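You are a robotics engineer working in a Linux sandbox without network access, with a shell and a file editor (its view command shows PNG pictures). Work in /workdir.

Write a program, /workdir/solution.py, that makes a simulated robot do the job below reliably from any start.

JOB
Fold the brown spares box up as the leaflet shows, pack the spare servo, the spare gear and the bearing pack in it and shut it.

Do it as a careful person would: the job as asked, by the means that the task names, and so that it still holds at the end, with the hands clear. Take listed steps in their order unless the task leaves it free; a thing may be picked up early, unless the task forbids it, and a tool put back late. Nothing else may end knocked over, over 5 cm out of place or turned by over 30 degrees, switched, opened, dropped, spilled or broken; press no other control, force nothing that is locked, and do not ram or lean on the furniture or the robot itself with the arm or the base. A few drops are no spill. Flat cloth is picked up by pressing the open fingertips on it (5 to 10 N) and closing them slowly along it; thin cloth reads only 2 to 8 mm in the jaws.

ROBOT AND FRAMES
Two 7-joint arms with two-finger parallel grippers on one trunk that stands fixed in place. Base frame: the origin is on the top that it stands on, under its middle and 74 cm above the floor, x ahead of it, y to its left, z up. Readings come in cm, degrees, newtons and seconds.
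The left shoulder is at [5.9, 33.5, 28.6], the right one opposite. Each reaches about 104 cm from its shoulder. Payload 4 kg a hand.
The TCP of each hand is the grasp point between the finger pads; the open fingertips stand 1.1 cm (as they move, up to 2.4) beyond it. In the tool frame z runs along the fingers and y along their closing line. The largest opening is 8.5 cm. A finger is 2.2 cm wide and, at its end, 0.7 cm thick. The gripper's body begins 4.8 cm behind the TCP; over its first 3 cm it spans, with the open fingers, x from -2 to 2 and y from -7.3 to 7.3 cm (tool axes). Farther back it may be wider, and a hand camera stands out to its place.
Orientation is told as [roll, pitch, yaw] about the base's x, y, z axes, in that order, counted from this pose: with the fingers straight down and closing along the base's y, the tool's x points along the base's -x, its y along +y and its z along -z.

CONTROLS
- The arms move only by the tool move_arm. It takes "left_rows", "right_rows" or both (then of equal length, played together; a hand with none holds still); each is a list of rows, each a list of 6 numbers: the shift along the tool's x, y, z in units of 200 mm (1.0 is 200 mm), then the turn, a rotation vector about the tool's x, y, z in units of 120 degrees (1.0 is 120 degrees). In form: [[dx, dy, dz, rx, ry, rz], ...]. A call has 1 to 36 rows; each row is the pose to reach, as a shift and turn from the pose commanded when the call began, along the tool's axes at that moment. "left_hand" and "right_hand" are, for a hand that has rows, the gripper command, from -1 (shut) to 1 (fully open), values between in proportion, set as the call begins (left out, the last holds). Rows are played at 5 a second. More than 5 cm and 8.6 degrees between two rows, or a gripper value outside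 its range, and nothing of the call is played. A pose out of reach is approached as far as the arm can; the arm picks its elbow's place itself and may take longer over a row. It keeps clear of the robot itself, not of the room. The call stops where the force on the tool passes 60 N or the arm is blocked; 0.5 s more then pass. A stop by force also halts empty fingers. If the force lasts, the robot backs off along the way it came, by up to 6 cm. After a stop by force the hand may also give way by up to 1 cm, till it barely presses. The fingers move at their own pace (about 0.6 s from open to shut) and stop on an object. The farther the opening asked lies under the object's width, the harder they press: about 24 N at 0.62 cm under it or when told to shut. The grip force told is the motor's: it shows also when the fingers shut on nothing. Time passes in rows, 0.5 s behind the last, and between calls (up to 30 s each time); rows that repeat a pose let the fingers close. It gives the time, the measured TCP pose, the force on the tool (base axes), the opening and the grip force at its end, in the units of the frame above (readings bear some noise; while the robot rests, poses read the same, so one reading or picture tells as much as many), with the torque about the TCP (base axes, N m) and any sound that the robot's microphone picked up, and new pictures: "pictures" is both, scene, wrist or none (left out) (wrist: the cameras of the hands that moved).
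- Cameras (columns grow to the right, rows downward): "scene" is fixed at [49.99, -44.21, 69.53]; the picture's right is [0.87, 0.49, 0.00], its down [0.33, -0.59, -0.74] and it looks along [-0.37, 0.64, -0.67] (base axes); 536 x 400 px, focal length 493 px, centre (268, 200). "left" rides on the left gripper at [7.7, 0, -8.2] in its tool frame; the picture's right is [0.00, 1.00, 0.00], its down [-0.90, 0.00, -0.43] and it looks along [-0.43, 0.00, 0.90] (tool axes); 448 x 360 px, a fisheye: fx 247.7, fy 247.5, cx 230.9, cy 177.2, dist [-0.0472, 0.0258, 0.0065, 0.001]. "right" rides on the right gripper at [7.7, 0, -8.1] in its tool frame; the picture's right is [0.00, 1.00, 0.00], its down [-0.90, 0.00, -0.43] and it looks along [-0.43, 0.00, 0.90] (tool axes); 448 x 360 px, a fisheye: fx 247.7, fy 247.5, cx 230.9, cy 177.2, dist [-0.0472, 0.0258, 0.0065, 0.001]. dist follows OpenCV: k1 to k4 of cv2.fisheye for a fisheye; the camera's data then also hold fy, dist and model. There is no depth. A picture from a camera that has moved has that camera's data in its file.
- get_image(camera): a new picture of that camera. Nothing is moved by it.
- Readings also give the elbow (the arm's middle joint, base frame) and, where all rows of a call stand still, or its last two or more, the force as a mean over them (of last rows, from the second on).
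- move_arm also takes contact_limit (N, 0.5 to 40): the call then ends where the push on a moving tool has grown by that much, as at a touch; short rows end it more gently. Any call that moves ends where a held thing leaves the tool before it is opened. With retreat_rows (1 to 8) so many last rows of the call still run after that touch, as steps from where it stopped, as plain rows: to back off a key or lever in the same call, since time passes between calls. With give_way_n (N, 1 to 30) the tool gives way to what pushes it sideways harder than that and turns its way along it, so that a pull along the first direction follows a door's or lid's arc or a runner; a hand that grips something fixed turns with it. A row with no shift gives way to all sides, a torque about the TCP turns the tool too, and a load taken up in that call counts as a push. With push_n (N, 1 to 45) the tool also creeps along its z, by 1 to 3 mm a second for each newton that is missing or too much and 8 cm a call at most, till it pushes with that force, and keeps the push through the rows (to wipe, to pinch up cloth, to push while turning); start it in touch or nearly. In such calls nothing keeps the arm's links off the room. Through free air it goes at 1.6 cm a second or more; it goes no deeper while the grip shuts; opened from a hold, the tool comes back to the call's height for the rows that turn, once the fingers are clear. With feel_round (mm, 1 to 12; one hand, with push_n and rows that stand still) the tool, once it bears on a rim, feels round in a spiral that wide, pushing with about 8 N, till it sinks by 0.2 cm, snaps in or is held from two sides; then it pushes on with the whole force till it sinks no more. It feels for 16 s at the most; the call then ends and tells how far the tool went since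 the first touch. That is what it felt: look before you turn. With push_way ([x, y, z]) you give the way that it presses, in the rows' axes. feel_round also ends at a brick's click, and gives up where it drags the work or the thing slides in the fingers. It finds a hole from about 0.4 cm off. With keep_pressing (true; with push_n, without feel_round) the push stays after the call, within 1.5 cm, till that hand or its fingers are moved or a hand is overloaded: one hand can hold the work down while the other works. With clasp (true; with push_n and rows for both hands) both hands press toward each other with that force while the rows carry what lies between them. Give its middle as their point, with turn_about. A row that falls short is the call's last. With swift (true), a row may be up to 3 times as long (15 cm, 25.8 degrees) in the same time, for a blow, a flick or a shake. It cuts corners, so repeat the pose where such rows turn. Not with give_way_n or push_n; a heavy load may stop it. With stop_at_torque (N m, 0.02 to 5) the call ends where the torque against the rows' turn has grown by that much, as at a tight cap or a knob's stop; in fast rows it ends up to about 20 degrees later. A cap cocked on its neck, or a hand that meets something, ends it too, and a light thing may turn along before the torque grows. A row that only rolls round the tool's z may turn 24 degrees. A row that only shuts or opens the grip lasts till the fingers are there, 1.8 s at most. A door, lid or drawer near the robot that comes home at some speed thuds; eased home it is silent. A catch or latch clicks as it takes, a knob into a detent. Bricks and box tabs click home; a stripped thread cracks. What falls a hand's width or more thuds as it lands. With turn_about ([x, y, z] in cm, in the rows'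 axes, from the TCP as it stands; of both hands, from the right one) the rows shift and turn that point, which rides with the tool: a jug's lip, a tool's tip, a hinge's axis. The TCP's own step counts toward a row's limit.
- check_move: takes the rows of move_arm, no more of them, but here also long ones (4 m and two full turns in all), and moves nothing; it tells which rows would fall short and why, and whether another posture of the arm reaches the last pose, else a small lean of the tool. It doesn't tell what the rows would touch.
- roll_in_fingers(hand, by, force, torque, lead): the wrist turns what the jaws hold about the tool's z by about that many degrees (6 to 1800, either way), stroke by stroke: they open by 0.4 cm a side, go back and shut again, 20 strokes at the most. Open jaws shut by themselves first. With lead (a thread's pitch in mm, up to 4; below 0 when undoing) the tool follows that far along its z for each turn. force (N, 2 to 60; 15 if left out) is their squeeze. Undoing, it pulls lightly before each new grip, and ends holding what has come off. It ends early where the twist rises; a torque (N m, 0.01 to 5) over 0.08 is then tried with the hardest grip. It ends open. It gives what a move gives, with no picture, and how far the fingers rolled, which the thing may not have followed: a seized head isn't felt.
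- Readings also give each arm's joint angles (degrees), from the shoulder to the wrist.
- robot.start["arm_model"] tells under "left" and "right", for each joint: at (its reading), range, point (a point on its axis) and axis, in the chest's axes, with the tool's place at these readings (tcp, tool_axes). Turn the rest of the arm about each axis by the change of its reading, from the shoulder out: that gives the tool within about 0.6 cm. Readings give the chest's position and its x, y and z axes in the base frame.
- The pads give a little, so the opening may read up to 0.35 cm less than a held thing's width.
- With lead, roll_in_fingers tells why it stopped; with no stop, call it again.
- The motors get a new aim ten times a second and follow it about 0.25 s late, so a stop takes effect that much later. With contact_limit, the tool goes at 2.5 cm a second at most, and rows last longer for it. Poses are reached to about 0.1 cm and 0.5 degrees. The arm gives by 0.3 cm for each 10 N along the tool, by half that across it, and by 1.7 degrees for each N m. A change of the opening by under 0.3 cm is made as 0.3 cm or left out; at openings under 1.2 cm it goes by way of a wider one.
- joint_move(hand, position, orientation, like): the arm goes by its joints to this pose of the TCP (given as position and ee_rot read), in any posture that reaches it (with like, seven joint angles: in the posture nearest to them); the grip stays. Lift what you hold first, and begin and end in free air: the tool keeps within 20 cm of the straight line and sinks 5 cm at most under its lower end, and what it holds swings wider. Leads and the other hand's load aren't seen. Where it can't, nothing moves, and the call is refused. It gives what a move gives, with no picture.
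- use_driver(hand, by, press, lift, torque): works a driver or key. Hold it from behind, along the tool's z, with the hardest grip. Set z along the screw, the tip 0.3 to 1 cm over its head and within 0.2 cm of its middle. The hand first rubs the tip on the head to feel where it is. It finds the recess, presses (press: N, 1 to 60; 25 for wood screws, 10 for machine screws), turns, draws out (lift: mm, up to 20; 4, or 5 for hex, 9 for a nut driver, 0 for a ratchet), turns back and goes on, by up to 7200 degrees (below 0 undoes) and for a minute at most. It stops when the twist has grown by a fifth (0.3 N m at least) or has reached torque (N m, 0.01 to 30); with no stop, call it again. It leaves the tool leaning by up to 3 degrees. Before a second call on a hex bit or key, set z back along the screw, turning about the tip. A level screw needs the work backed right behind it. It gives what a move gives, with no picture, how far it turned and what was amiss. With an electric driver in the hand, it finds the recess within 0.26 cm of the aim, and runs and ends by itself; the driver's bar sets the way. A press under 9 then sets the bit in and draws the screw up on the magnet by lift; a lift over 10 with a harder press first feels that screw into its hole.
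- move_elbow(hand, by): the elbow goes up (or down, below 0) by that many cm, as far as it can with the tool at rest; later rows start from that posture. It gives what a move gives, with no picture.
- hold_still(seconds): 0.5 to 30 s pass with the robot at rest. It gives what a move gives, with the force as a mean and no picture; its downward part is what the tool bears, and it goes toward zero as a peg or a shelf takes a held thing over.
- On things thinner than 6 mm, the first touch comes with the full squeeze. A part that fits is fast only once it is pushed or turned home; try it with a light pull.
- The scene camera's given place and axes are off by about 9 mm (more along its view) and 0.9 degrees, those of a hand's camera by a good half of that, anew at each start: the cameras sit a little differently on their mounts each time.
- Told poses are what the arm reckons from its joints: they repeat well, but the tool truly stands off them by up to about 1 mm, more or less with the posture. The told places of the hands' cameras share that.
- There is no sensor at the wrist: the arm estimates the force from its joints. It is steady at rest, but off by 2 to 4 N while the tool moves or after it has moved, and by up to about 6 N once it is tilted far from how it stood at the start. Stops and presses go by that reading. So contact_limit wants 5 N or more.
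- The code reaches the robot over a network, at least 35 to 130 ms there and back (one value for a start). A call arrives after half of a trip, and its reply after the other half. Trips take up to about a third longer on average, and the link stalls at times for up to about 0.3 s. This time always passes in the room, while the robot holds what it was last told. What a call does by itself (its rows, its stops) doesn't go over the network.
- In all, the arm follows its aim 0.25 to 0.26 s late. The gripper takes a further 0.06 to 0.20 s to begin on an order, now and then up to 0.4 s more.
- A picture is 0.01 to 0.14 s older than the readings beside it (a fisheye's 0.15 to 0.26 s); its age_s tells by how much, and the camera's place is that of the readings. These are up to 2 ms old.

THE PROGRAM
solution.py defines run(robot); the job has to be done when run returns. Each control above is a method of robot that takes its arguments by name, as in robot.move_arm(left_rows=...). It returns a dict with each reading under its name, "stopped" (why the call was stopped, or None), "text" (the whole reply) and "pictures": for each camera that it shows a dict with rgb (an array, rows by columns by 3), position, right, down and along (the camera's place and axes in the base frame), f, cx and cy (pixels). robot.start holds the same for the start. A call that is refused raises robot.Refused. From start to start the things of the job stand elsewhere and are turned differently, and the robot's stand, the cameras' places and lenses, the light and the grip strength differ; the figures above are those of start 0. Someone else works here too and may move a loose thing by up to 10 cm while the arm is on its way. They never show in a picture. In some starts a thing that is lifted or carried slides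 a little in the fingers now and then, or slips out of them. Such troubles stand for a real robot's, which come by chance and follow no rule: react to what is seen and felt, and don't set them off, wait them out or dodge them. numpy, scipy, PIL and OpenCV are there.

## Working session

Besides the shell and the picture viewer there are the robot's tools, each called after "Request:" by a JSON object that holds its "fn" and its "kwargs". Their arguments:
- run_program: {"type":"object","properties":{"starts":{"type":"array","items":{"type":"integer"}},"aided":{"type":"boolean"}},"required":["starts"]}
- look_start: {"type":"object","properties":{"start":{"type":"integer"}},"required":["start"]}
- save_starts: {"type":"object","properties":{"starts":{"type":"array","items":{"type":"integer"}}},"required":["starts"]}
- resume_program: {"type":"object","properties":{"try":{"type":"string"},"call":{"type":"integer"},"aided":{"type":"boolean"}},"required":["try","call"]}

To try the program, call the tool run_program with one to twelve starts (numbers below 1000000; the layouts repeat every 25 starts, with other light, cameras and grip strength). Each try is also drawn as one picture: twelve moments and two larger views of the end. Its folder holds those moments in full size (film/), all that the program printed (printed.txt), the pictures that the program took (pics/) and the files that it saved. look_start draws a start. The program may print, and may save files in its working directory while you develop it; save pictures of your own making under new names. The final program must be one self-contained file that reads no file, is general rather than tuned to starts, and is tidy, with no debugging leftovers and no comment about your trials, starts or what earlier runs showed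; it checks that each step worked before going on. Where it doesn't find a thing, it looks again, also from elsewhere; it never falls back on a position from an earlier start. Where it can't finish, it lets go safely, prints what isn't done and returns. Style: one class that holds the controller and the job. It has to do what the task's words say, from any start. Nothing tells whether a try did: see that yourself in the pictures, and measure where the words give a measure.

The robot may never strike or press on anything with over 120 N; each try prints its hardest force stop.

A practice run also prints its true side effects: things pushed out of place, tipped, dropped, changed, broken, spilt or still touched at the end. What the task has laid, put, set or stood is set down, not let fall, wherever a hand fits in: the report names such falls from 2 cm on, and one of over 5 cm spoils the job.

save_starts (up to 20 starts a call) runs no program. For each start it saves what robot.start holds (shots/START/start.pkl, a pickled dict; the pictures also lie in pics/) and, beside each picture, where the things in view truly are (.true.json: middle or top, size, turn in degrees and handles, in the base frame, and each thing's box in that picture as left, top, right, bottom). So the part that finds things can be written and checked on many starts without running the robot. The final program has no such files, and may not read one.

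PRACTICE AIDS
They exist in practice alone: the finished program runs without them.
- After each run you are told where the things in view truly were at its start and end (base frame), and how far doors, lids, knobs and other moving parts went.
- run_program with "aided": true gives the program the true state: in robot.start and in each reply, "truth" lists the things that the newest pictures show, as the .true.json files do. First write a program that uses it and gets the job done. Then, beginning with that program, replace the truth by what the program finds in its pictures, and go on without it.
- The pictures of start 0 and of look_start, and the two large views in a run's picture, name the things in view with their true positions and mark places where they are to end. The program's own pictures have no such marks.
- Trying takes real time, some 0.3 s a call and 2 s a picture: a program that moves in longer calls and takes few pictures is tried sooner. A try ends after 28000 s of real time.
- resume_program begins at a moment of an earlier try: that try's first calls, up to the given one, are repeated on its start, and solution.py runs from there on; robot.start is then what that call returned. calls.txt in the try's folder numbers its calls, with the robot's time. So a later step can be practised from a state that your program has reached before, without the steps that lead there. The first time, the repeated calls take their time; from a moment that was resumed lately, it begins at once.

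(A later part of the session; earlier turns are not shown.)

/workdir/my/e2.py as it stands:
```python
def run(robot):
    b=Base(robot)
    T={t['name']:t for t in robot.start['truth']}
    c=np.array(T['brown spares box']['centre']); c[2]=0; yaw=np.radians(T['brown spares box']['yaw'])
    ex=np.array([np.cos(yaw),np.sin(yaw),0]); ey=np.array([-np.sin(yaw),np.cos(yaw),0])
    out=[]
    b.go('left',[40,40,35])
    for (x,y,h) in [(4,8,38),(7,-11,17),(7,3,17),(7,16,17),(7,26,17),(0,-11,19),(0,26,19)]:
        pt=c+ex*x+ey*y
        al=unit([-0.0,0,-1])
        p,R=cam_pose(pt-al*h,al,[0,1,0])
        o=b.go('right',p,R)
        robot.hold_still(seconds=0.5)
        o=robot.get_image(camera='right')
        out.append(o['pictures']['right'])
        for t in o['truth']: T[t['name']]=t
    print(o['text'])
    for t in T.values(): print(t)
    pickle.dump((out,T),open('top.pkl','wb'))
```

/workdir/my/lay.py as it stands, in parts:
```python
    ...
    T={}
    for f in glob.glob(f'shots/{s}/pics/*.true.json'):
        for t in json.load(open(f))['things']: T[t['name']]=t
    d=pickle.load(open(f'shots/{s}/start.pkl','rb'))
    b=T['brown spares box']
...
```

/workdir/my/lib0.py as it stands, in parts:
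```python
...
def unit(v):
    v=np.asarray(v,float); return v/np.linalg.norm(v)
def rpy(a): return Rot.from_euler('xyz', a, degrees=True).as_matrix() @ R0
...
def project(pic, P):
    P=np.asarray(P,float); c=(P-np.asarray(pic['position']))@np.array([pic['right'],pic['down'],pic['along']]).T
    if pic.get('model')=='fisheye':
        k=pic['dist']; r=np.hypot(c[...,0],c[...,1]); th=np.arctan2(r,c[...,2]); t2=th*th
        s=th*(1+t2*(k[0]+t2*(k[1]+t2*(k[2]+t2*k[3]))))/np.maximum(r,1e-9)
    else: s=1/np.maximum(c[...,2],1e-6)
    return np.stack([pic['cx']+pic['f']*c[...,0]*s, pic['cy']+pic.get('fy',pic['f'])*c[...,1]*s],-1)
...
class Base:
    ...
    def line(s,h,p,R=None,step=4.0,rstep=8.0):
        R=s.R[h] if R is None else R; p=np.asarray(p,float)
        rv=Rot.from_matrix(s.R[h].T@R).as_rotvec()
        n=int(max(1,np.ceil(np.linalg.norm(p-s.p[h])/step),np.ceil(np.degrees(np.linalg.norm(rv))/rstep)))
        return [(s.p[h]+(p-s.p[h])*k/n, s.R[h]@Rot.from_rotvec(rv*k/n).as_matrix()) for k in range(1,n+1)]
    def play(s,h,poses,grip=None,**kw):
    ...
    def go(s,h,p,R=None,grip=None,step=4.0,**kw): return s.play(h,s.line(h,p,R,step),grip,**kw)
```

View /workdir/my/o0.png

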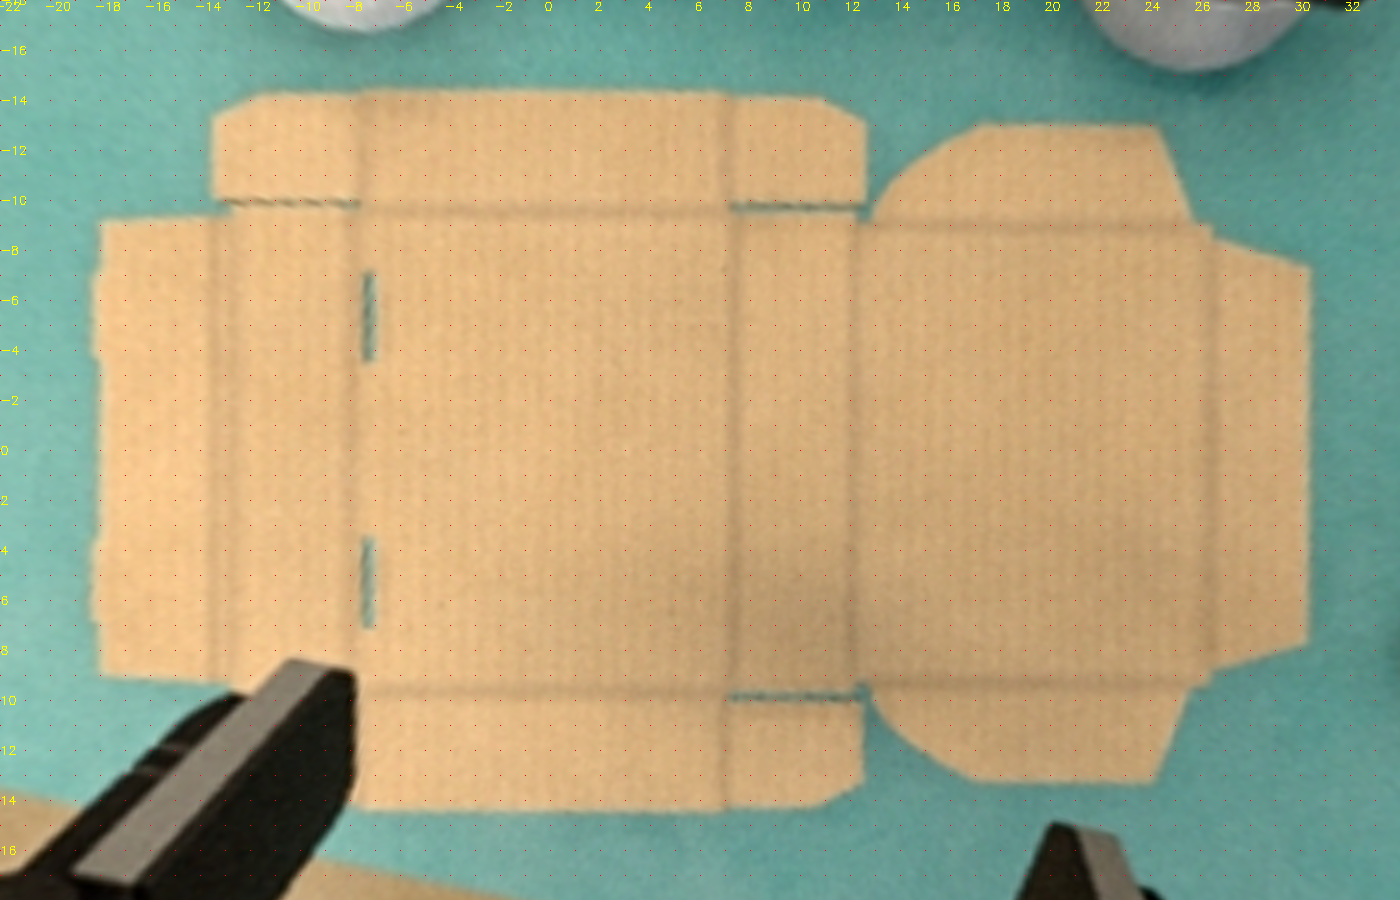

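View /workdir/my/o1.png

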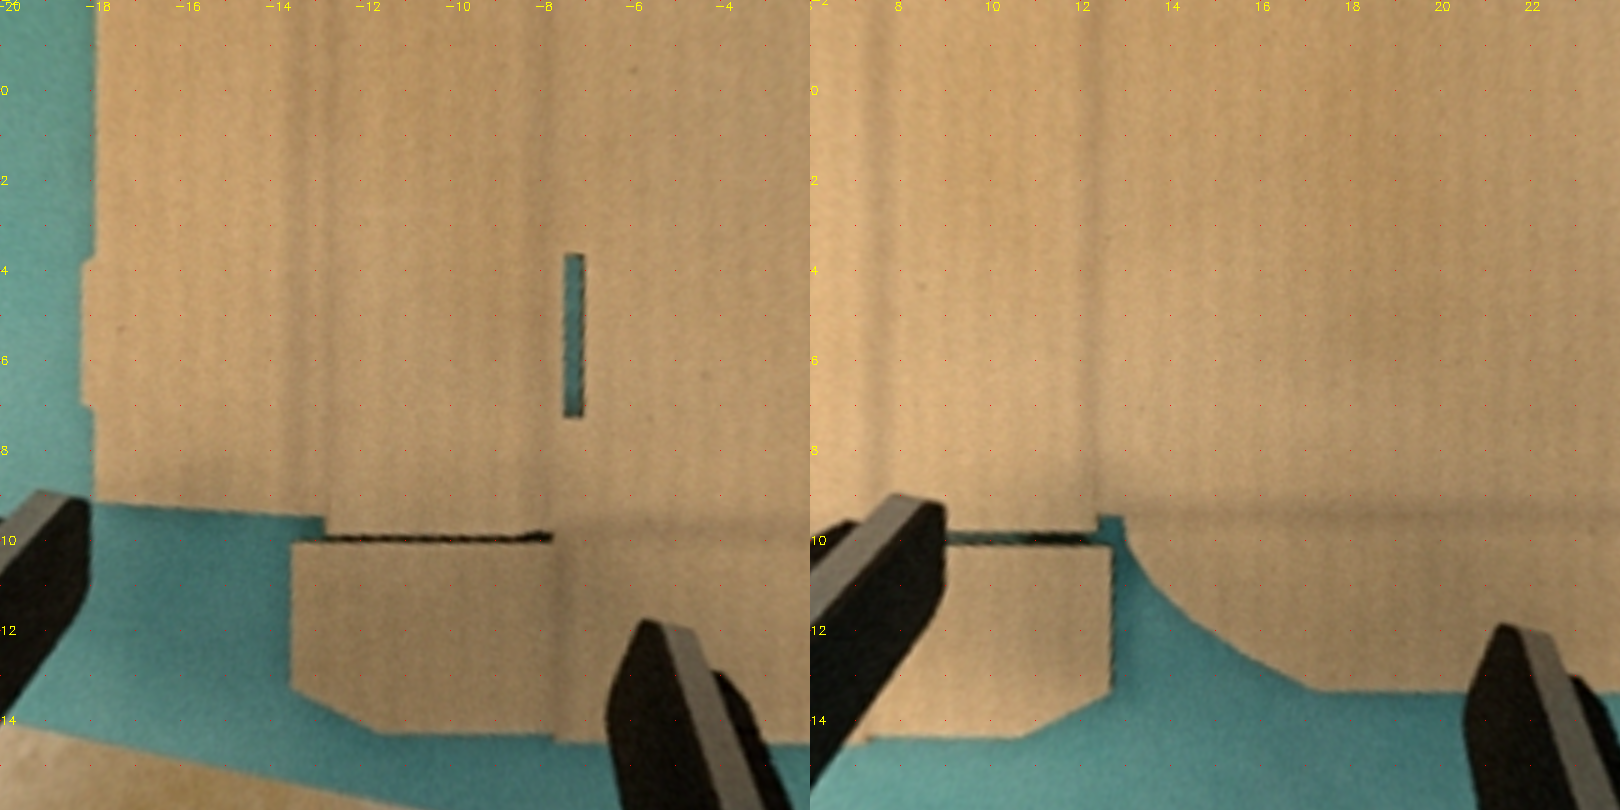

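View /workdir/my/o2.png

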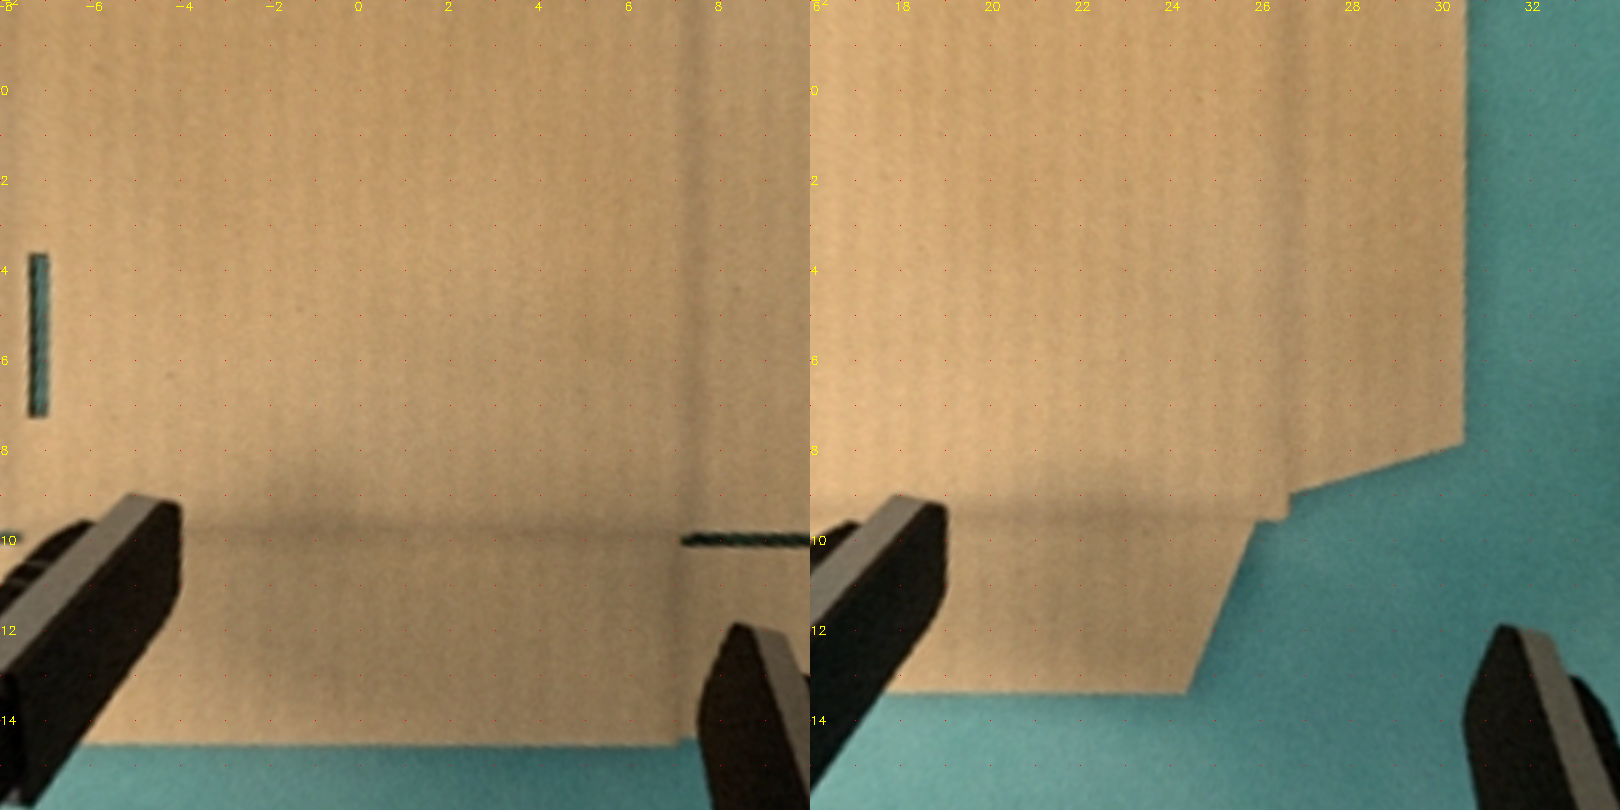

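```bash
cd /workdir; python3 - <<'E'
import sys; sys.path.insert(0,'/workdir/my')
from lib0 import *
import json,glob
ims=[]
s_=2.2
for s in range(25):
    d=pickle.load(open(f'shots/{s}/start.pkl','rb'))
    T={}
    for f in glob.glob(f'shots/{s}/pics/*.true.json'):
        for t in json.load(open(f))['things']: T[t['name']]=t
    print(s,[ (t['name'],t.get('centre'),t.get('size'),t.get('yaw')) for t in T.values() if 'leaf' in t['name']])
    gx=np.arange(80,-50,-1/s_); gy=np.arange(85,-85,-1/s_)
    X=np.stack(np.broadcast_arrays(gx[:,None],gy[None,:],0.0),-1)
    im=np.zeros(X.shape[:2]+(3,),np.uint8)
    for c in ('left','right','scene'):
        p=d['pictures'][c]
        uv=project(p,X).astype(np.float32)
        o=cv2.remap(p['rgb'],uv[...,0],uv[...,1],cv2.INTER_LINEAR)
        hsv=cv2.cvtColor(o,cv2.COLOR_RGB2HSV); teal=(hsv[...,0]>70)&(hsv[...,0]<105)&(hsv[...,1]>70)
        hs=cv2.cvtColor(im,cv2.COLOR_RGB2HSV); t2=(hs[...,0]>70)&(hs[...,0]<105)&(hs[...,1]>70)
        m=(o.sum(-1)>0)&(teal|~t2)
        im[m]=o[m]
    P=lambda x,y:(int((85-y)*s_),int((80-x)*s_))
    for q in((6,33),(6,-33),(0,0)): cv2.circle(im,P(*q),int(5*s_),(255,0,0),1)
    for x in (20,40,60): cv2.line(im,P(x,85),P(x,-85),(255,255,0),1)
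    cv2.line(im,P(80,0),P(-50,0),(255,255,0),1)
    cv2.putText(im,str(s),(5,20),0,0.7,(255,255,255),2)
    ims.append(im)
cv2.imwrite('my/orthoall.png',np.vstack([np.hstack(ims[i*5:i*5+5]) for i in range(5)])[...,::-1])
E
```

```text
0 []
1 [('box leaflet', [46.6, -17.8, 13.3], [42.0, 19.3, 26.5], -85.0)]
2 [('box leaflet', [43.7, 15.2, 13.3], [42.0, 19.3, 26.5], -103.0)]
3 []
4 []
5 [('box leaflet', [50.0, -18.7, 13.3], [42.0, 19.3, 26.5], -93.0)]
6 [('box leaflet', [43.7, -11.5, 13.3], [42.0, 19.3, 26.5], -75.0)]
7 []
8 []
9 []
10 [('box leaflet', [39.0, -23.3, 13.3], [42.0, 19.3, 26.5], -107.0)]
11 [('box leaflet', [43.5, 1.6, 13.3], [42.0, 19.3, 26.5], -103.0)]
12 []
13 []
14 [('box leaflet', [31.5, 2.3, 13.3], [42.0, 19.3, 26.5], -155.0)]
15 []
16 [('box leaflet', [31.6, -3.4, 13.3], [42.0, 19.3, 26.5], -150.0)]
17 []
18 [('box leaflet', [44.4, -25.4, 13.3], [42.0, 19.3, 26.5], -98.0)]
19 []
20 [('box leaflet', [41.5, -22.0, 13.3], [42.0, 19.3, 26.5], -103.0)]
21 []
22 []
23 [('box leaflet', [41.9, 5.5, 13.3], [42.0, 19.3, 26.5], -88.0)]
24 []
```

View /workdir/my/orthoall.png

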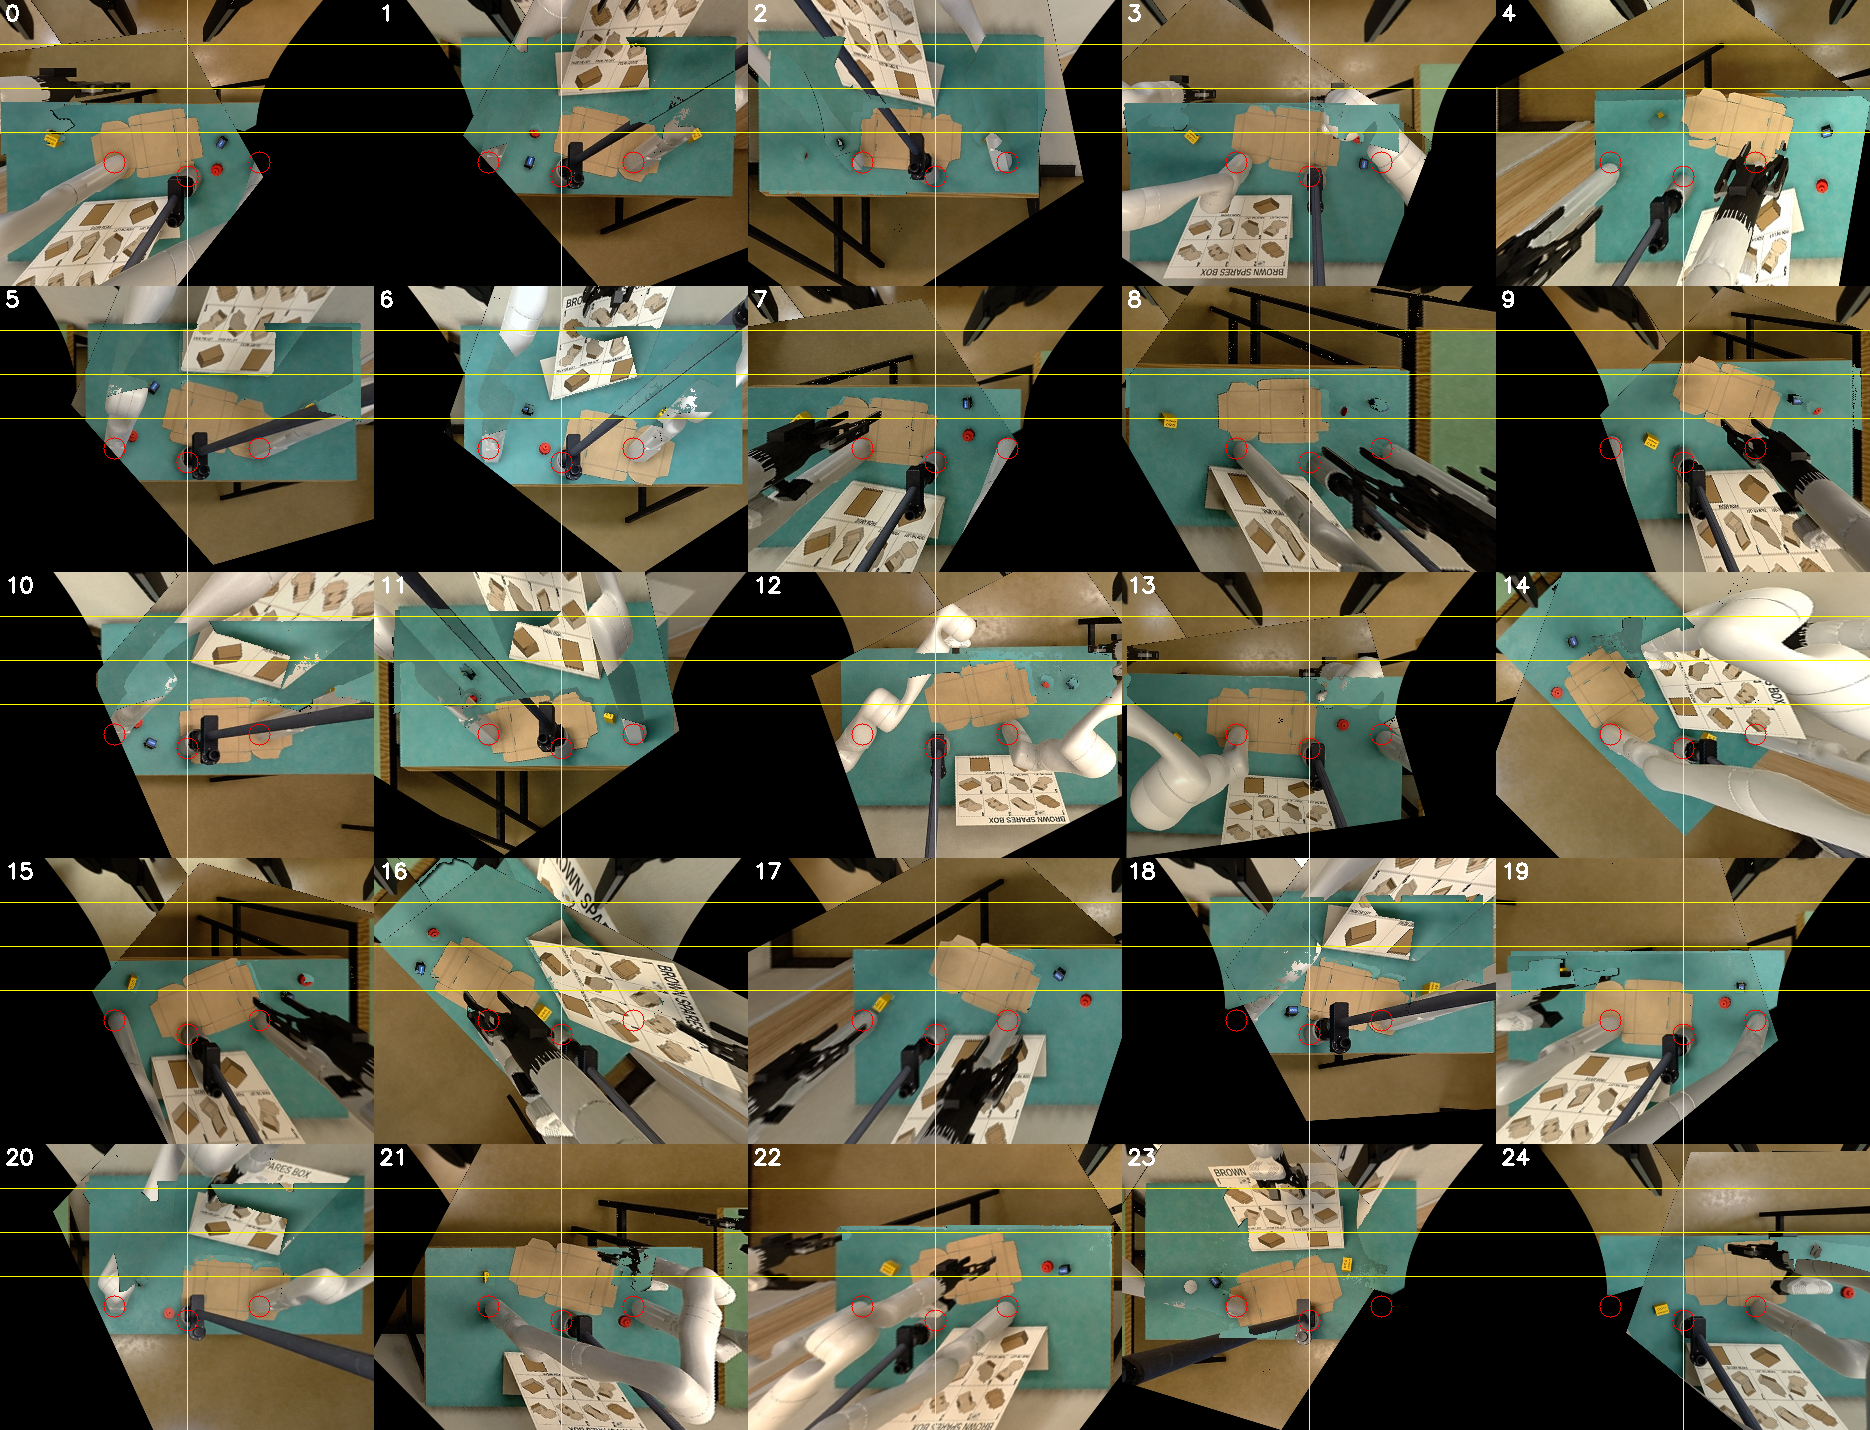

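```bash
cd /workdir; cat > my/e3.py <<'E'
def run(robot):
    b=Base(robot)
    D=rpy([0,0,0])
    b.go('left',[30,30,25],D)
    b.go('left',[36,30,5],D)
    for g in (1,0.5,0,-0.5,-1):
        b.go('left',[36,30,3.0],D,grip=g)
        o=b.play('left',[(b.p['left'],D)]*3)
        print('free',g,o['left_position'],o['left_opening'],o['left_wrist_force'],o['left_ee_rot'])
        o=b.go('left',[36,30,0.5],D,step=0.15,contact_limit=5)
        print(o['text'] if g==1 else (o['left_position'],o['left_opening'],o['left_wrist_force']))
        o=robot.hold_still(seconds=1)
        print('  held',o['left_position'],o['left_opening'],o['left_wrist_force'])
        b.go('left',b.p['left']+[0,0,1],D)
        o=robot.hold_still(seconds=1)
        print('  up 1',o['left_position'],o['left_opening'],o['left_wrist_force'])
        b.p['left']=np.array(o['left_position'])
    b.go('left',[30,30,25],D)
    # press on the blank with both open fingertips and drag
    b.go('right',[27,-8,20],D)
    b.go('right',[27,-8,2.5],D,grip=1)
    o=b.go('right',[27,-8,0.5],D,step=0.15,contact_limit=6)
    print(o['text'])
    o=b.go('right',b.p['right']+[0,0,-0.15],D)
    print(o['text'])
    o=b.go('right',b.p['right']+[1,12,0],rpy([0,0,-12]),step=1.0,pictures='both')
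    print(o['text'])
    b.go('right',b.p['right']+[0,0,15],pictures='both')
E
cat my/lib0.py my/e3.py > solution.py
```

```text
(no output)
```

Request:
{"fn": "run_program", "kwargs": {"starts": [22], "aided": true}}

```text
start 22: the program ran to its end; ended at 61 s after 39 calls; force stops 0; side effects: none; picture: runs/006_start22/film.png
truly, at the start (base frame, cm): brown spares box middle [25.5, -21.3, 0.2], turned 12.0 degrees; spare servo middle [25.2, -60.3, 1.0], turned 97.0 degrees; brown spares box inside top [25.4, -21.1, 0.3], turned 12.0 degrees; spare gear middle [26.5, -52.2, 1.0], turned 30.0 degrees; bearing pack middle [26.1, 18.0, 1.1], turned -119.0 degrees; brown spares box inner wall middle [28.7, -36.5, 0.2], turned to 0.0 degrees (shut 90.0, open 0.0); brown spares box right front ear middle [39.4, -28.8, 0.2], turned to -0.0 degrees (shut 90.0, open 0.0); brown spares box wall top middle [28.1, -33.8, 0.2], turned to -0.0 degrees (shut 90.0, open 0.0); brown spares box front wall middle [27.5, -31.1, 0.2], turned to -0.0 degrees (shut 90.0, open 0.0); brown spares box right back ear middle [35.2, -9.0, 0.2], turned to 0.0 degrees (shut 90.0, open 0.0); brown spares box right lid wing middle [32.1, 0.5, 0.2], turned to 0.0 degrees (shut 90.0, open 0.0); brown spares box right side middle [37.3, -18.8, 0.2], turned to 0.0 degrees (shut 90.0, open 0.0); brown spares box left front ear middle [15.8, -33.8, 0.2], turned to -0.0 degrees (shut 90.0, open 0.0); brown spares box back wall middle [23.4, -11.4, 0.2], turned to -0.0 degrees (shut 90.0, open 0.0); brown spares box lid middle [21.4, -2.1, 0.2], turned to 0.0 degrees (shut 90.0, open 0.0)
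truly, at the end (base frame, cm): brown spares box middle [25.3, -17.5, 0.2], turned 10.0 degrees; spare servo middle [25.2, -60.3, 1.0], turned 97.0 degrees; brown spares box inside top [25.3, -17.4, 0.3], turned 10.0 degrees; spare gear middle [26.5, -52.2, 1.0], turned 30.0 degrees; bearing pack middle [26.1, 18.0, 1.1], turned -119.0 degrees; brown spares box lid middle [21.8, 1.8, 0.2], turned to 0.0 degrees (shut 90.0, open 0.0); brown spares box right lid wing middle [32.6, 4.0, 0.2], turned to 0.1 degrees (shut 90.0, open 0.0); brown spares box back wall middle [23.5, -7.6, 0.2], turned to -0.0 degrees (shut 90.0, open 0.0); brown spares box right back ear middle [35.4, -5.5, 0.2], turned to 0.1 degrees (shut 90.0, open 0.0); brown spares box lid flap middle [20.2, 10.7, 0.2], turned to 0.1 degrees (shut 90.0, open 0.0); brown spares box left lid wing middle [10.9, 0.1, 0.2], turned to 0.1 degrees (shut 90.0, open 0.0); brown spares box right side middle [37.2, -15.4, 0.2], turned to 0.0 degrees (shut 90.0, open 0.0); brown spares box left back ear middle [11.7, -9.8, 0.2], turned to 0.2 degrees (shut 90.0, open 0.0); brown spares box left side middle [13.5, -19.7, 0.2], turned to 0.1 degrees (shut 90.0, open 0.0); brown spares box front wall middle [27.1, -27.4, 0.2], turned to 0.0 degrees (shut 90.0, open 0.0); brown spares box right front ear middle [39.0, -25.5, 0.2], turned to 0.0 degrees (shut 90.0, open 0.0)
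truly, parts that move: brown spares box inner wall turns from 90 (shut) to 0 (open) degrees: 0 at the start, 0 to 0 on the way, 0 at the end; brown spares box right front ear turns from 90 (shut) to 0 (open) degrees: -0 at the start, -0 to -0 on the way, 0 at the end; brown spares box wall top turns from 90 (shut) to 0 (open) degrees: -0 at the start, -0 to -0 on the way, -0 at the end; brown spares box front wall turns from 90 (shut) to 0 (open) degrees: -0 at the start, -0 to -0 on the way, 0 at the end; brown spares box right back ear turns from 90 (shut) to 0 (open) degrees: 0 at the start, 0 to 0.1 on the way, 0.1 at the end; brown spares box right lid wing turns from 90 (shut) to 0 (open) degrees: 0 at the start, 0 to 0.1 on the way, 0.1 at the end; brown spares box right side turns from 90 (shut) to 0 (open) degrees: 0 at the start, 0 to 0 on the way, 0 at the end; brown spares box left front ear turns from 90 (shut) to 0 (open) degrees: -0 at the start, -0 to -0 on the way, -0 at the end
ening: 0.0
left_finger_force: 28.5
left_joint angles: [-8.3, -4.7, -13.7, 122.2, -1.3, 62.4, 175.2]
left_elbow: [2.29, 33.0, 70.48]
right_position: [27.64, 0.34, 1.36]
right_ee_rot: [0.0, 0.0, -8.1]
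right_wrist_force: [0.0, -2.0, 3.7]
right_torque: [0.12, 0.08, -0.03]
right_opening: 8.53
right_finger_force: 1.1
right_joint angles: [103.4, 74.8, 85.2, 117.8, -78.5, 78.8, -175.5]
right_elbow: [-2.32, 6.9, 39.0]
right hand out of reach, approached as far as the arm can: row 10 (row 10: joint 7 at its end (1 is at the shoulder); short by 0.9 cm and 1.0 degrees)
right joints allow a turn about the tool's z of: [0.0, -360.0]
chest position: [-0.0, 0.02, 28.59]
chest axes: [[1.0, 0.0, 0.0], [0.0, 1.0, 0.0], [0.0, 0.0, 1.0]]
t: 60.3
left_position: [30.03, 30.02, 24.98]
left_ee_rot: [0.0, 0.0, 0.0]
left_wrist_force: [-0.6, -0.4, -0.1]
left_torque: [0.04, 0.17, -0.01]
left_opening: 0.0
left_finger_force: 28.5
left_joint angles: [-8.3, -4.7, -13.7, 122.2, -1.3, 62.4, 175.2]
left_elbow: [2.29, 33.0, 70.48]
right_position: [27.64, 0.34, 1.36]
right_ee_rot: [0.0, 0.0, -8.1]
right_wrist_force: [0.0, -2.0, 3.7]
right_torque: [0.12, 0.08, -0.03]
right_opening: 8.53
right_finger_force: 1.1
right_joint angles: [103.4, 74.8, 85.2, 117.8, -78.5, 78.8, -175.5]
right_elbow: [-2.32, 6.9, 39.0]
right hand out of reach, approached as far as the arm can: row 10 (row 10: joint 7 at its end (1 is at the shoulder); short by 0.9 cm and 1.0 degrees)
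right joints allow a turn about the tool's z of: [0.0, -360.0]
chest position: [-0.0, 0.02, 28.59]
chest axes: [[1.0, 0.0, 0.0], [0.0, 1.0, 0.0], [0.0, 0.0, 1.0]]
off by 15.22588585271806 t: 61.1
left_position: [30.03, 30.02, 24.98]
left_ee_rot: [0.0, 0.0, 0.0]
left_wrist_force: [-0.7, -0.4, -0.2]
left_torque: [0.03, 0.15, -0.01]
left_opening: 0.0
left_finger_force: 28.9
left_joint angles: [-8.3, -4.7, -13.7, 122.2, -1.3, 62.4, 175.2]
left_elbow: [2.29, 33.0, 70.48]
right_position: [27.66, 0.36, 1.46]
right_ee_rot: [0.0, 0.1, -8.1]
right_wrist_force: [1.8, -2.0, -0.7]
right_torque: [0.26, 0.23, 0.03]
right_opening: 8.53
right_finger_force: 0.1
right_joint angles: [103.4, 74.6, 85.2, 117.8, -78.4, 78.9, -175.5]
right_elbow: [-2.29, 6.9, 39.1]
right hand out of reach, approached as far as the arm can: row 1 (row 1: the arm would meet the robot's body; short by 3.5 cm and 0.0 degrees)
right joints allow a turn about the tool's z of: [0.0, -360.0]
chest position: [-0.0, 0.02, 28.59]
chest axes: [[1.0, 0.0, 0.0], [0.0, 1.0, 0.0], [0.0, 0.0, 1.0]]
```

```bash
cd /workdir; cat $(ls -d runs/* | tail -1)/printed.txt | cut -c1-300
```

```text
free 1 [35.97, 30.0, 3.0] 8.53 [-0.2, 0.0, 0.6] [0.0, 0.0, 0.0]
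stopped stopped in row 15 (left hand): the force on the tool changed by as much as was asked; the commanded pose now lies on the row's line, as far along as the tool got
t: 9.9
left_position: [36.0, 29.96, 1.07]
left_ee_rot: [0.0, 0.0, 0.0]
left_wrist_force: [-1.1, 0.5, 1.0]
left_torque: [-0.11, 0.08, -0.13]
left_opening: 8.53
left_finger_force: 0.2
left_joint angles: [-0.4, 35.8, -7.9, 133.7, 23.4, 11.7, 151.1]
left_elbow: [30.52, 33.71, 62.8]
right_position: [44.19, -47.09, 26.18]
right_ee_rot: [0.0, 0.0, -0.1]
right_wrist_force: [1.1, -0.7, 0.0]
right_torque: [0.11, 0.16, 0.0]
right_opening: 8.53
right_finger_force: 0.0
right_joint angles: [9.8, 18.2, 40.4, 97.2, -12.5, 69.2, -146.5]
right_elbow: [19.41, -31.42, 68.41]
left joints allow a turn about the tool's z of: [80.0, -360.0]
chest position: [-0.0, 0.02, 28.59]
chest axes: [[1.0, 0.0, 0.0], [0.0, 1.0, 0.0], [0.0, 0.0, 1.0]]
stopped in row 15 (left hand): the force on the tool changed by as much as was asked; the commanded pose now lies on the row's line, as far along as the tool got
  held [36.01, 29.96, 1.07] 8.53 [-1.3, 0.7, 0.9]
  up 1 [35.96, 30.03, 2.05] 8.53 [0.6, -0.8, -0.6]
free 0.5 [35.99, 29.96, 3.03] 6.44 [-0.8, -0.2, 0.5] [0.0, 0.0, 0.0]
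stopped stopped in row 10 (left hand): the force on the tool changed by as much as was asked; the commanded pose now lies on the row's line, as far along as the tool got
([36.03, 29.99, 1.79], 6.44, [0.1, -1.1, 2.0])
  held [36.03, 29.99, 1.79] 6.44 [0.0, -1.1, 1.5]
  up 1 [36.02, 29.98, 2.75] 6.44 [0.2, 0.2, -0.5]
free 0 [35.99, 29.94, 2.96] 4.23 [0.0, -0.4, -1.4] [0.0, 0.0, 0.0]
stopped stopped in row 7 (left hand): the force on the tool changed by as much as was asked; the commanded pose now lies on the row's line, as far along as the tool got
([36.05, 29.9, 2.21], 4.23, [-0.8, -1.1, 1.8])
  held [35.98, 30.0, 2.22] 4.23 [-0.5, -1.4, 0.9]
  up 1 [35.93, 30.03, 3.18] 4.23 [-0.3, -0.4, 0.1]
free -0.5 [36.05, 29.92, 3.04] 2.12 [0.0, 0.5, 0.1] [0.0, 0.0, 0.0]
stopped stopped in row 6 (left hand): the force on the tool changed by as much as was asked; the commanded pose now lies on the row's line, as far along as the tool got
([36.11, 29.98, 2.4], 2.12, [0.3, 0.8, 0.8])
  held [36.11, 29.98, 2.4] 2.12 [0.1, 0.9, 0.6]
  up 1 [36.04, 29.98, 3.36] 2.12 [0.3, -0.2, 0.7]
free -1 [36.05, 29.96, 3.06] 0.0 [0.0, -0.9, 1.9] [0.0, 0.0, 0.0]
stopped stopped in row 7 (left hand): the force on the tool changed by as much as was asked; the commanded pose now lies on the row's line, as far along as the tool got
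([36.08, 29.97, 2.38], 0.0, [-0.9, 0.5, 1.1])
  held [36.06, 29.97, 2.38] 0.0 [-0.9, 0.6, 0.7]
  up 1 [35.97, 29.98, 3.38] 0.0 [-0.4, -0.5, 0.1]
stopped stopped in row 10 (right hand): the force on the tool changed by as much as was asked; the commanded pose now lies on the row's line, as far along as the tool got
t: 57.0
left_position: [30.03, 30.02, 24.98]
left_ee_rot: [0.0, 0.0, 0.0]
left_wrist_force: [-0.6, -0.5, -0.3]
left_torque: [0.01, 0.17, -0.01]
left_opening: 0.0
left_finger_force: 29.1
left_joint angles: [-8.3, -4.7, -13.7, 122.2, -1.3, 62.4, 175.2]
left_elbow: [2.29, 33.0, 70.48]
right_position: [27.02, -8.0, 1.39]
right_ee_rot: [-0.1, 0.0, -0.1]
right_wrist_force: [1.1, 0.1, 1.3]
right_torque: [0.05, 0.17, 0.06]
right_opening: 8.53
right_finger_force: 0.0
right_joint angles: [97.5, 63.8, 77.5, 131.0, -76.7, 64.1, -152.6]
right_elbow: [2.09, 4.81, 46.61]
right joints allow a turn about the tool's z of: [20.0, -360.0]
chest position: [-0.0, 0.02, 28.59]
chest axes: [[1.0, 0.0, 0.0], [0.0, 1.0, 0.0], [0.0, 0.0, 1.0]]
stopped in row 10 (right hand): the force on the tool changed by as much as was asked; the commanded pose now lies on the row's line, as far along as the tool got
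t: 57.8
left_position: [30.03, 30.02, 24.98]
left_ee_rot: [0.0, 0.0, 0.0]
left_wrist_force: [-0.6, -0.5, -0.3]
left_torque: [0.05, 0.17, 0.0]
left_opening: 0.0
left_finger_force: 28.7
left_joint angles: [-8.3, -4.7, -13.7, 122.2, -1.3, 62.4, 175.2]
left_elbow: [2.29, 33.0, 70.48]
right_position: [27.02, -8.0, 1.37]
right_ee_rot: [0.0, 0.0, -0.1]
right_wrist_force: [0.8, -0.2, 3.2]
right_torque: [0.04, 0.19, 0.06]
right_opening: 8.53
right_finger_force: 1.3
right_joint angles: [97.5, 63.8, 77.5, 131.0, -76.8, 64.1, -152.6]
right_elbow: [2.09, 4.81, 46.61]
right joints allow a turn about the tool's z of: [20.0, -360.0]
chest position: [-0.0, 0.02, 28.59]
chest axes: [[1.0, 0.0, 0.0], [0.0, 1.0, 0.0], [0.0, 0.0, 1.0]]
off by 3.68163007375809 t: 60.3
left_position: [30.03, 30.02, 24.98]
left_ee_rot: [0.0, 0.0, 0.0]
left_wrist_force: [-0.6, -0.4, -0.1]
left_torque: [0.04, 0.17, -0.01]
left_opening: 0.0
left_finger_force: 28.5
left_joint angles: [-8.3, -4.7, -13.7, 122.2, -1.3, 62.4, 175.2]
left_elbow: [2.29, 33.0, 70.48]
right_position: [27.64, 0.34, 1.36]
right_ee_rot: [0.0, 0.0, -8.1]
right_wrist_force: [0.0, -2.0, 3.7]
right_torque: [0.12, 0.08, -0.03]
right_opening: 8.53
right_finger_force: 1.1
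right_joint angles: [103.4, 74.8, 85.2, 117.8, -78.5, 78.8, -175.5]
right_elbow: [-2.32, 6.9, 39.0]
right hand out of reach, approached as far as the arm can: row 10 (row 10: joint 7 at its end (1 is at the shoulder); short by 0.9 cm and 1.0 degrees)
right joints allow a turn about the tool's z of: [0.0, -360.0]
chest position: [-0.0, 0.02, 28.59]
chest axes: [[1.0, 0.0, 0.0], [0.0, 1.0, 0.0], [0.0, 0.0, 1.0]]
t: 60.3
left_position: [30.03, 30.02, 24.98]
left_ee_rot: [0.0, 0.0, 0.0]
left_wrist_force: [-0.6, -0.4, -0.1]
left_torque: [0.04, 0.17, -0.01]
left_opening: 0.0
left_finger_force: 28.5
left_joint angles: [-8.3, -4.7, -13.7, 122.2, -1.3, 62.4, 175.2]
left_elbow: [2.29, 33.0, 70.48]
right_position: [27.64, 0.34, 1.36]
right_ee_rot: [0.0, 0.0, -8.1]
right_wrist_force: [0.0, -2.0, 3.7]
right_torque: [0.12, 0.08, -0.03]
right_opening: 8.53
right_finger_force: 1.1
right_joint angles: [103.4, 74.8, 85.2, 117.8, -78.5, 78.8, -175.5]
right_elbow: [-2.32, 6.9, 39.0]
right hand out of reach, approached as far as the arm can: row 10 (row 10: joint 7 at its end (1 is at the shoulder); short by 0.9 cm and 1.0 degrees)
right joints allow a turn about the tool's z of: [0.0, -360.0]
chest position: [-0.0, 0.02, 28.59]
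chest axes: [[1.0, 0.0, 0.0], [0.0, 1.0, 0.0], [0.0, 0.0, 1.0]]
off by 15.22588585271806 t: 61.1
left_position: [30.03, 30.02, 24.98]
left_ee_rot: [0.0, 0.0, 0.0]
left_wrist_force: [-0.7, -0.4, -0.2]
left_torque: [0.03, 0.15, -0.01]
left_opening: 0.0
left_finger_force: 28.9
left_joint angles: [-8.3, -4.7, -13.7, 122.2, -1.3, 62.4, 175.2]
left_elbow: [2.29, 33.0, 70.48]
right_position: [27.66, 0.36, 1.46]
right_ee_rot: [0.0, 0.1, -8.1]
right_wrist_force: [1.8, -2.0, -0.7]
right_torque: [0.26, 0.23, 0.03]
right_opening: 8.53
right_finger_force: 0.1
right_joint angles: [103.4, 74.6, 85.2, 117.8, -78.4, 78.9, -175.5]
right_elbow: [-2.29, 6.9, 39.1]
right hand out of reach, approached as far as the arm can: row 1 (row 1: the arm would meet the robot's body; short by 3.5 cm and 0.0 degrees)
right joints allow a turn about the tool's z of: [0.0, -360.0]
chest position: [-0.0, 0.02, 28.59]
chest axes: [[1.0, 0.0, 0.0], [0.0, 1.0, 0.0], [0.0, 0.0, 1.0]]
```

```bash
cd /workdir; python3 - <<'E'
import sys; sys.path.insert(0,'/workdir/my')
from lib0 import *
np.set_printoptions(precision=3,suppress=True)
for s in (0,5):
  d=pickle.load(open(f'shots/{s}/start.pkl','rb'))
  for h in('left','right'):
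    m=d['arm_model'][h]
    P=np.array(m['point']+[m['tcp']]); A=np.array(m['axis']); T=np.array(m['tool_axes']).T
    for j in range(7):
        R=Rot.from_rotvec(-np.radians(m['at'][j])*unit(A[j])).as_matrix()
        P[j+1:]=(P[j+1:]-P[j])@R.T+P[j]; A[j+1:]=A[j+1:]@R.T; T=R@T
    print(h); print(np.hstack([P[:7],A])); print(P[7]); print(T)
E
```

```text
left
[[  6.     33.    -12.83    0.      0.     -1.   ]
 [  6.004  33.533  -0.     -0.      1.      0.   ]
 [  5.999  34.179  21.037  -0.      0.      1.   ]
 [  5.998  33.535  42.081   0.      1.      0.   ]
 [  5.995  32.901  62.926  -0.     -0.      1.   ]
 [  5.999  32.884  73.512  -0.      1.      0.   ]
 [  5.998  32.864  90.262   0.     -0.      1.   ]]
[  6.001  32.859 104.462]
[[-1.  0.  0.]
 [-0. -1. -0.]
 [ 0. -0.  1.]]
right
[[  6.    -33.    -12.83    0.      0.      1.   ]
 [  5.994 -33.538   0.      0.      1.      0.   ]
 [  6.    -34.176  21.044  -0.     -0.     -1.   ]
 [  6.    -33.539  42.079   0.      1.      0.   ]
 [  5.993 -32.9    62.916  -0.     -0.     -1.   ]
 [  5.999 -32.885  73.514   0.      1.     -0.   ]
 [  5.995 -32.867  90.254  -0.      0.     -1.   ]]
[  5.992 -32.865 104.464]
[[-1. -0.  0.]
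 [ 0. -1. -0.]
 [ 0. -0.  1.]]
left
[[  6.     33.    -12.83    0.      0.     -1.   ]
 [  6.003  33.539   0.      0.      1.      0.   ]
 [  6.     34.178  21.035  -0.     -0.      1.   ]
 [  5.998  33.541  42.076   0.      1.      0.   ]
 [  6.001  32.904  62.917   0.      0.      1.   ]
 [  5.993  32.882  73.513   0.      1.      0.   ]
 [  5.992  32.867  90.263   0.     -0.      1.   ]]
[  5.987  32.868 104.463]
[[-1. -0.  0.]
 [ 0. -1. -0.]
 [ 0. -0.  1.]]
right
[[  6.    -33.    -12.83    0.      0.      1.   ]
 [  6.002 -33.541   0.      0.      1.      0.   ]
 [  5.996 -34.171  21.042   0.     -0.     -1.   ]
 [  5.995 -33.536  42.081   0.      1.     -0.   ]
 [  5.994 -32.898  62.927   0.      0.     -1.   ]
 [  5.998 -32.88   73.523   0.      1.      0.   ]
 [  6.001 -32.863  90.263   0.      0.     -1.   ]]
[  5.998 -32.862 104.473]
[[-1. -0. -0.]
 [ 0. -1. -0.]
 [-0. -0.  1.]]
```

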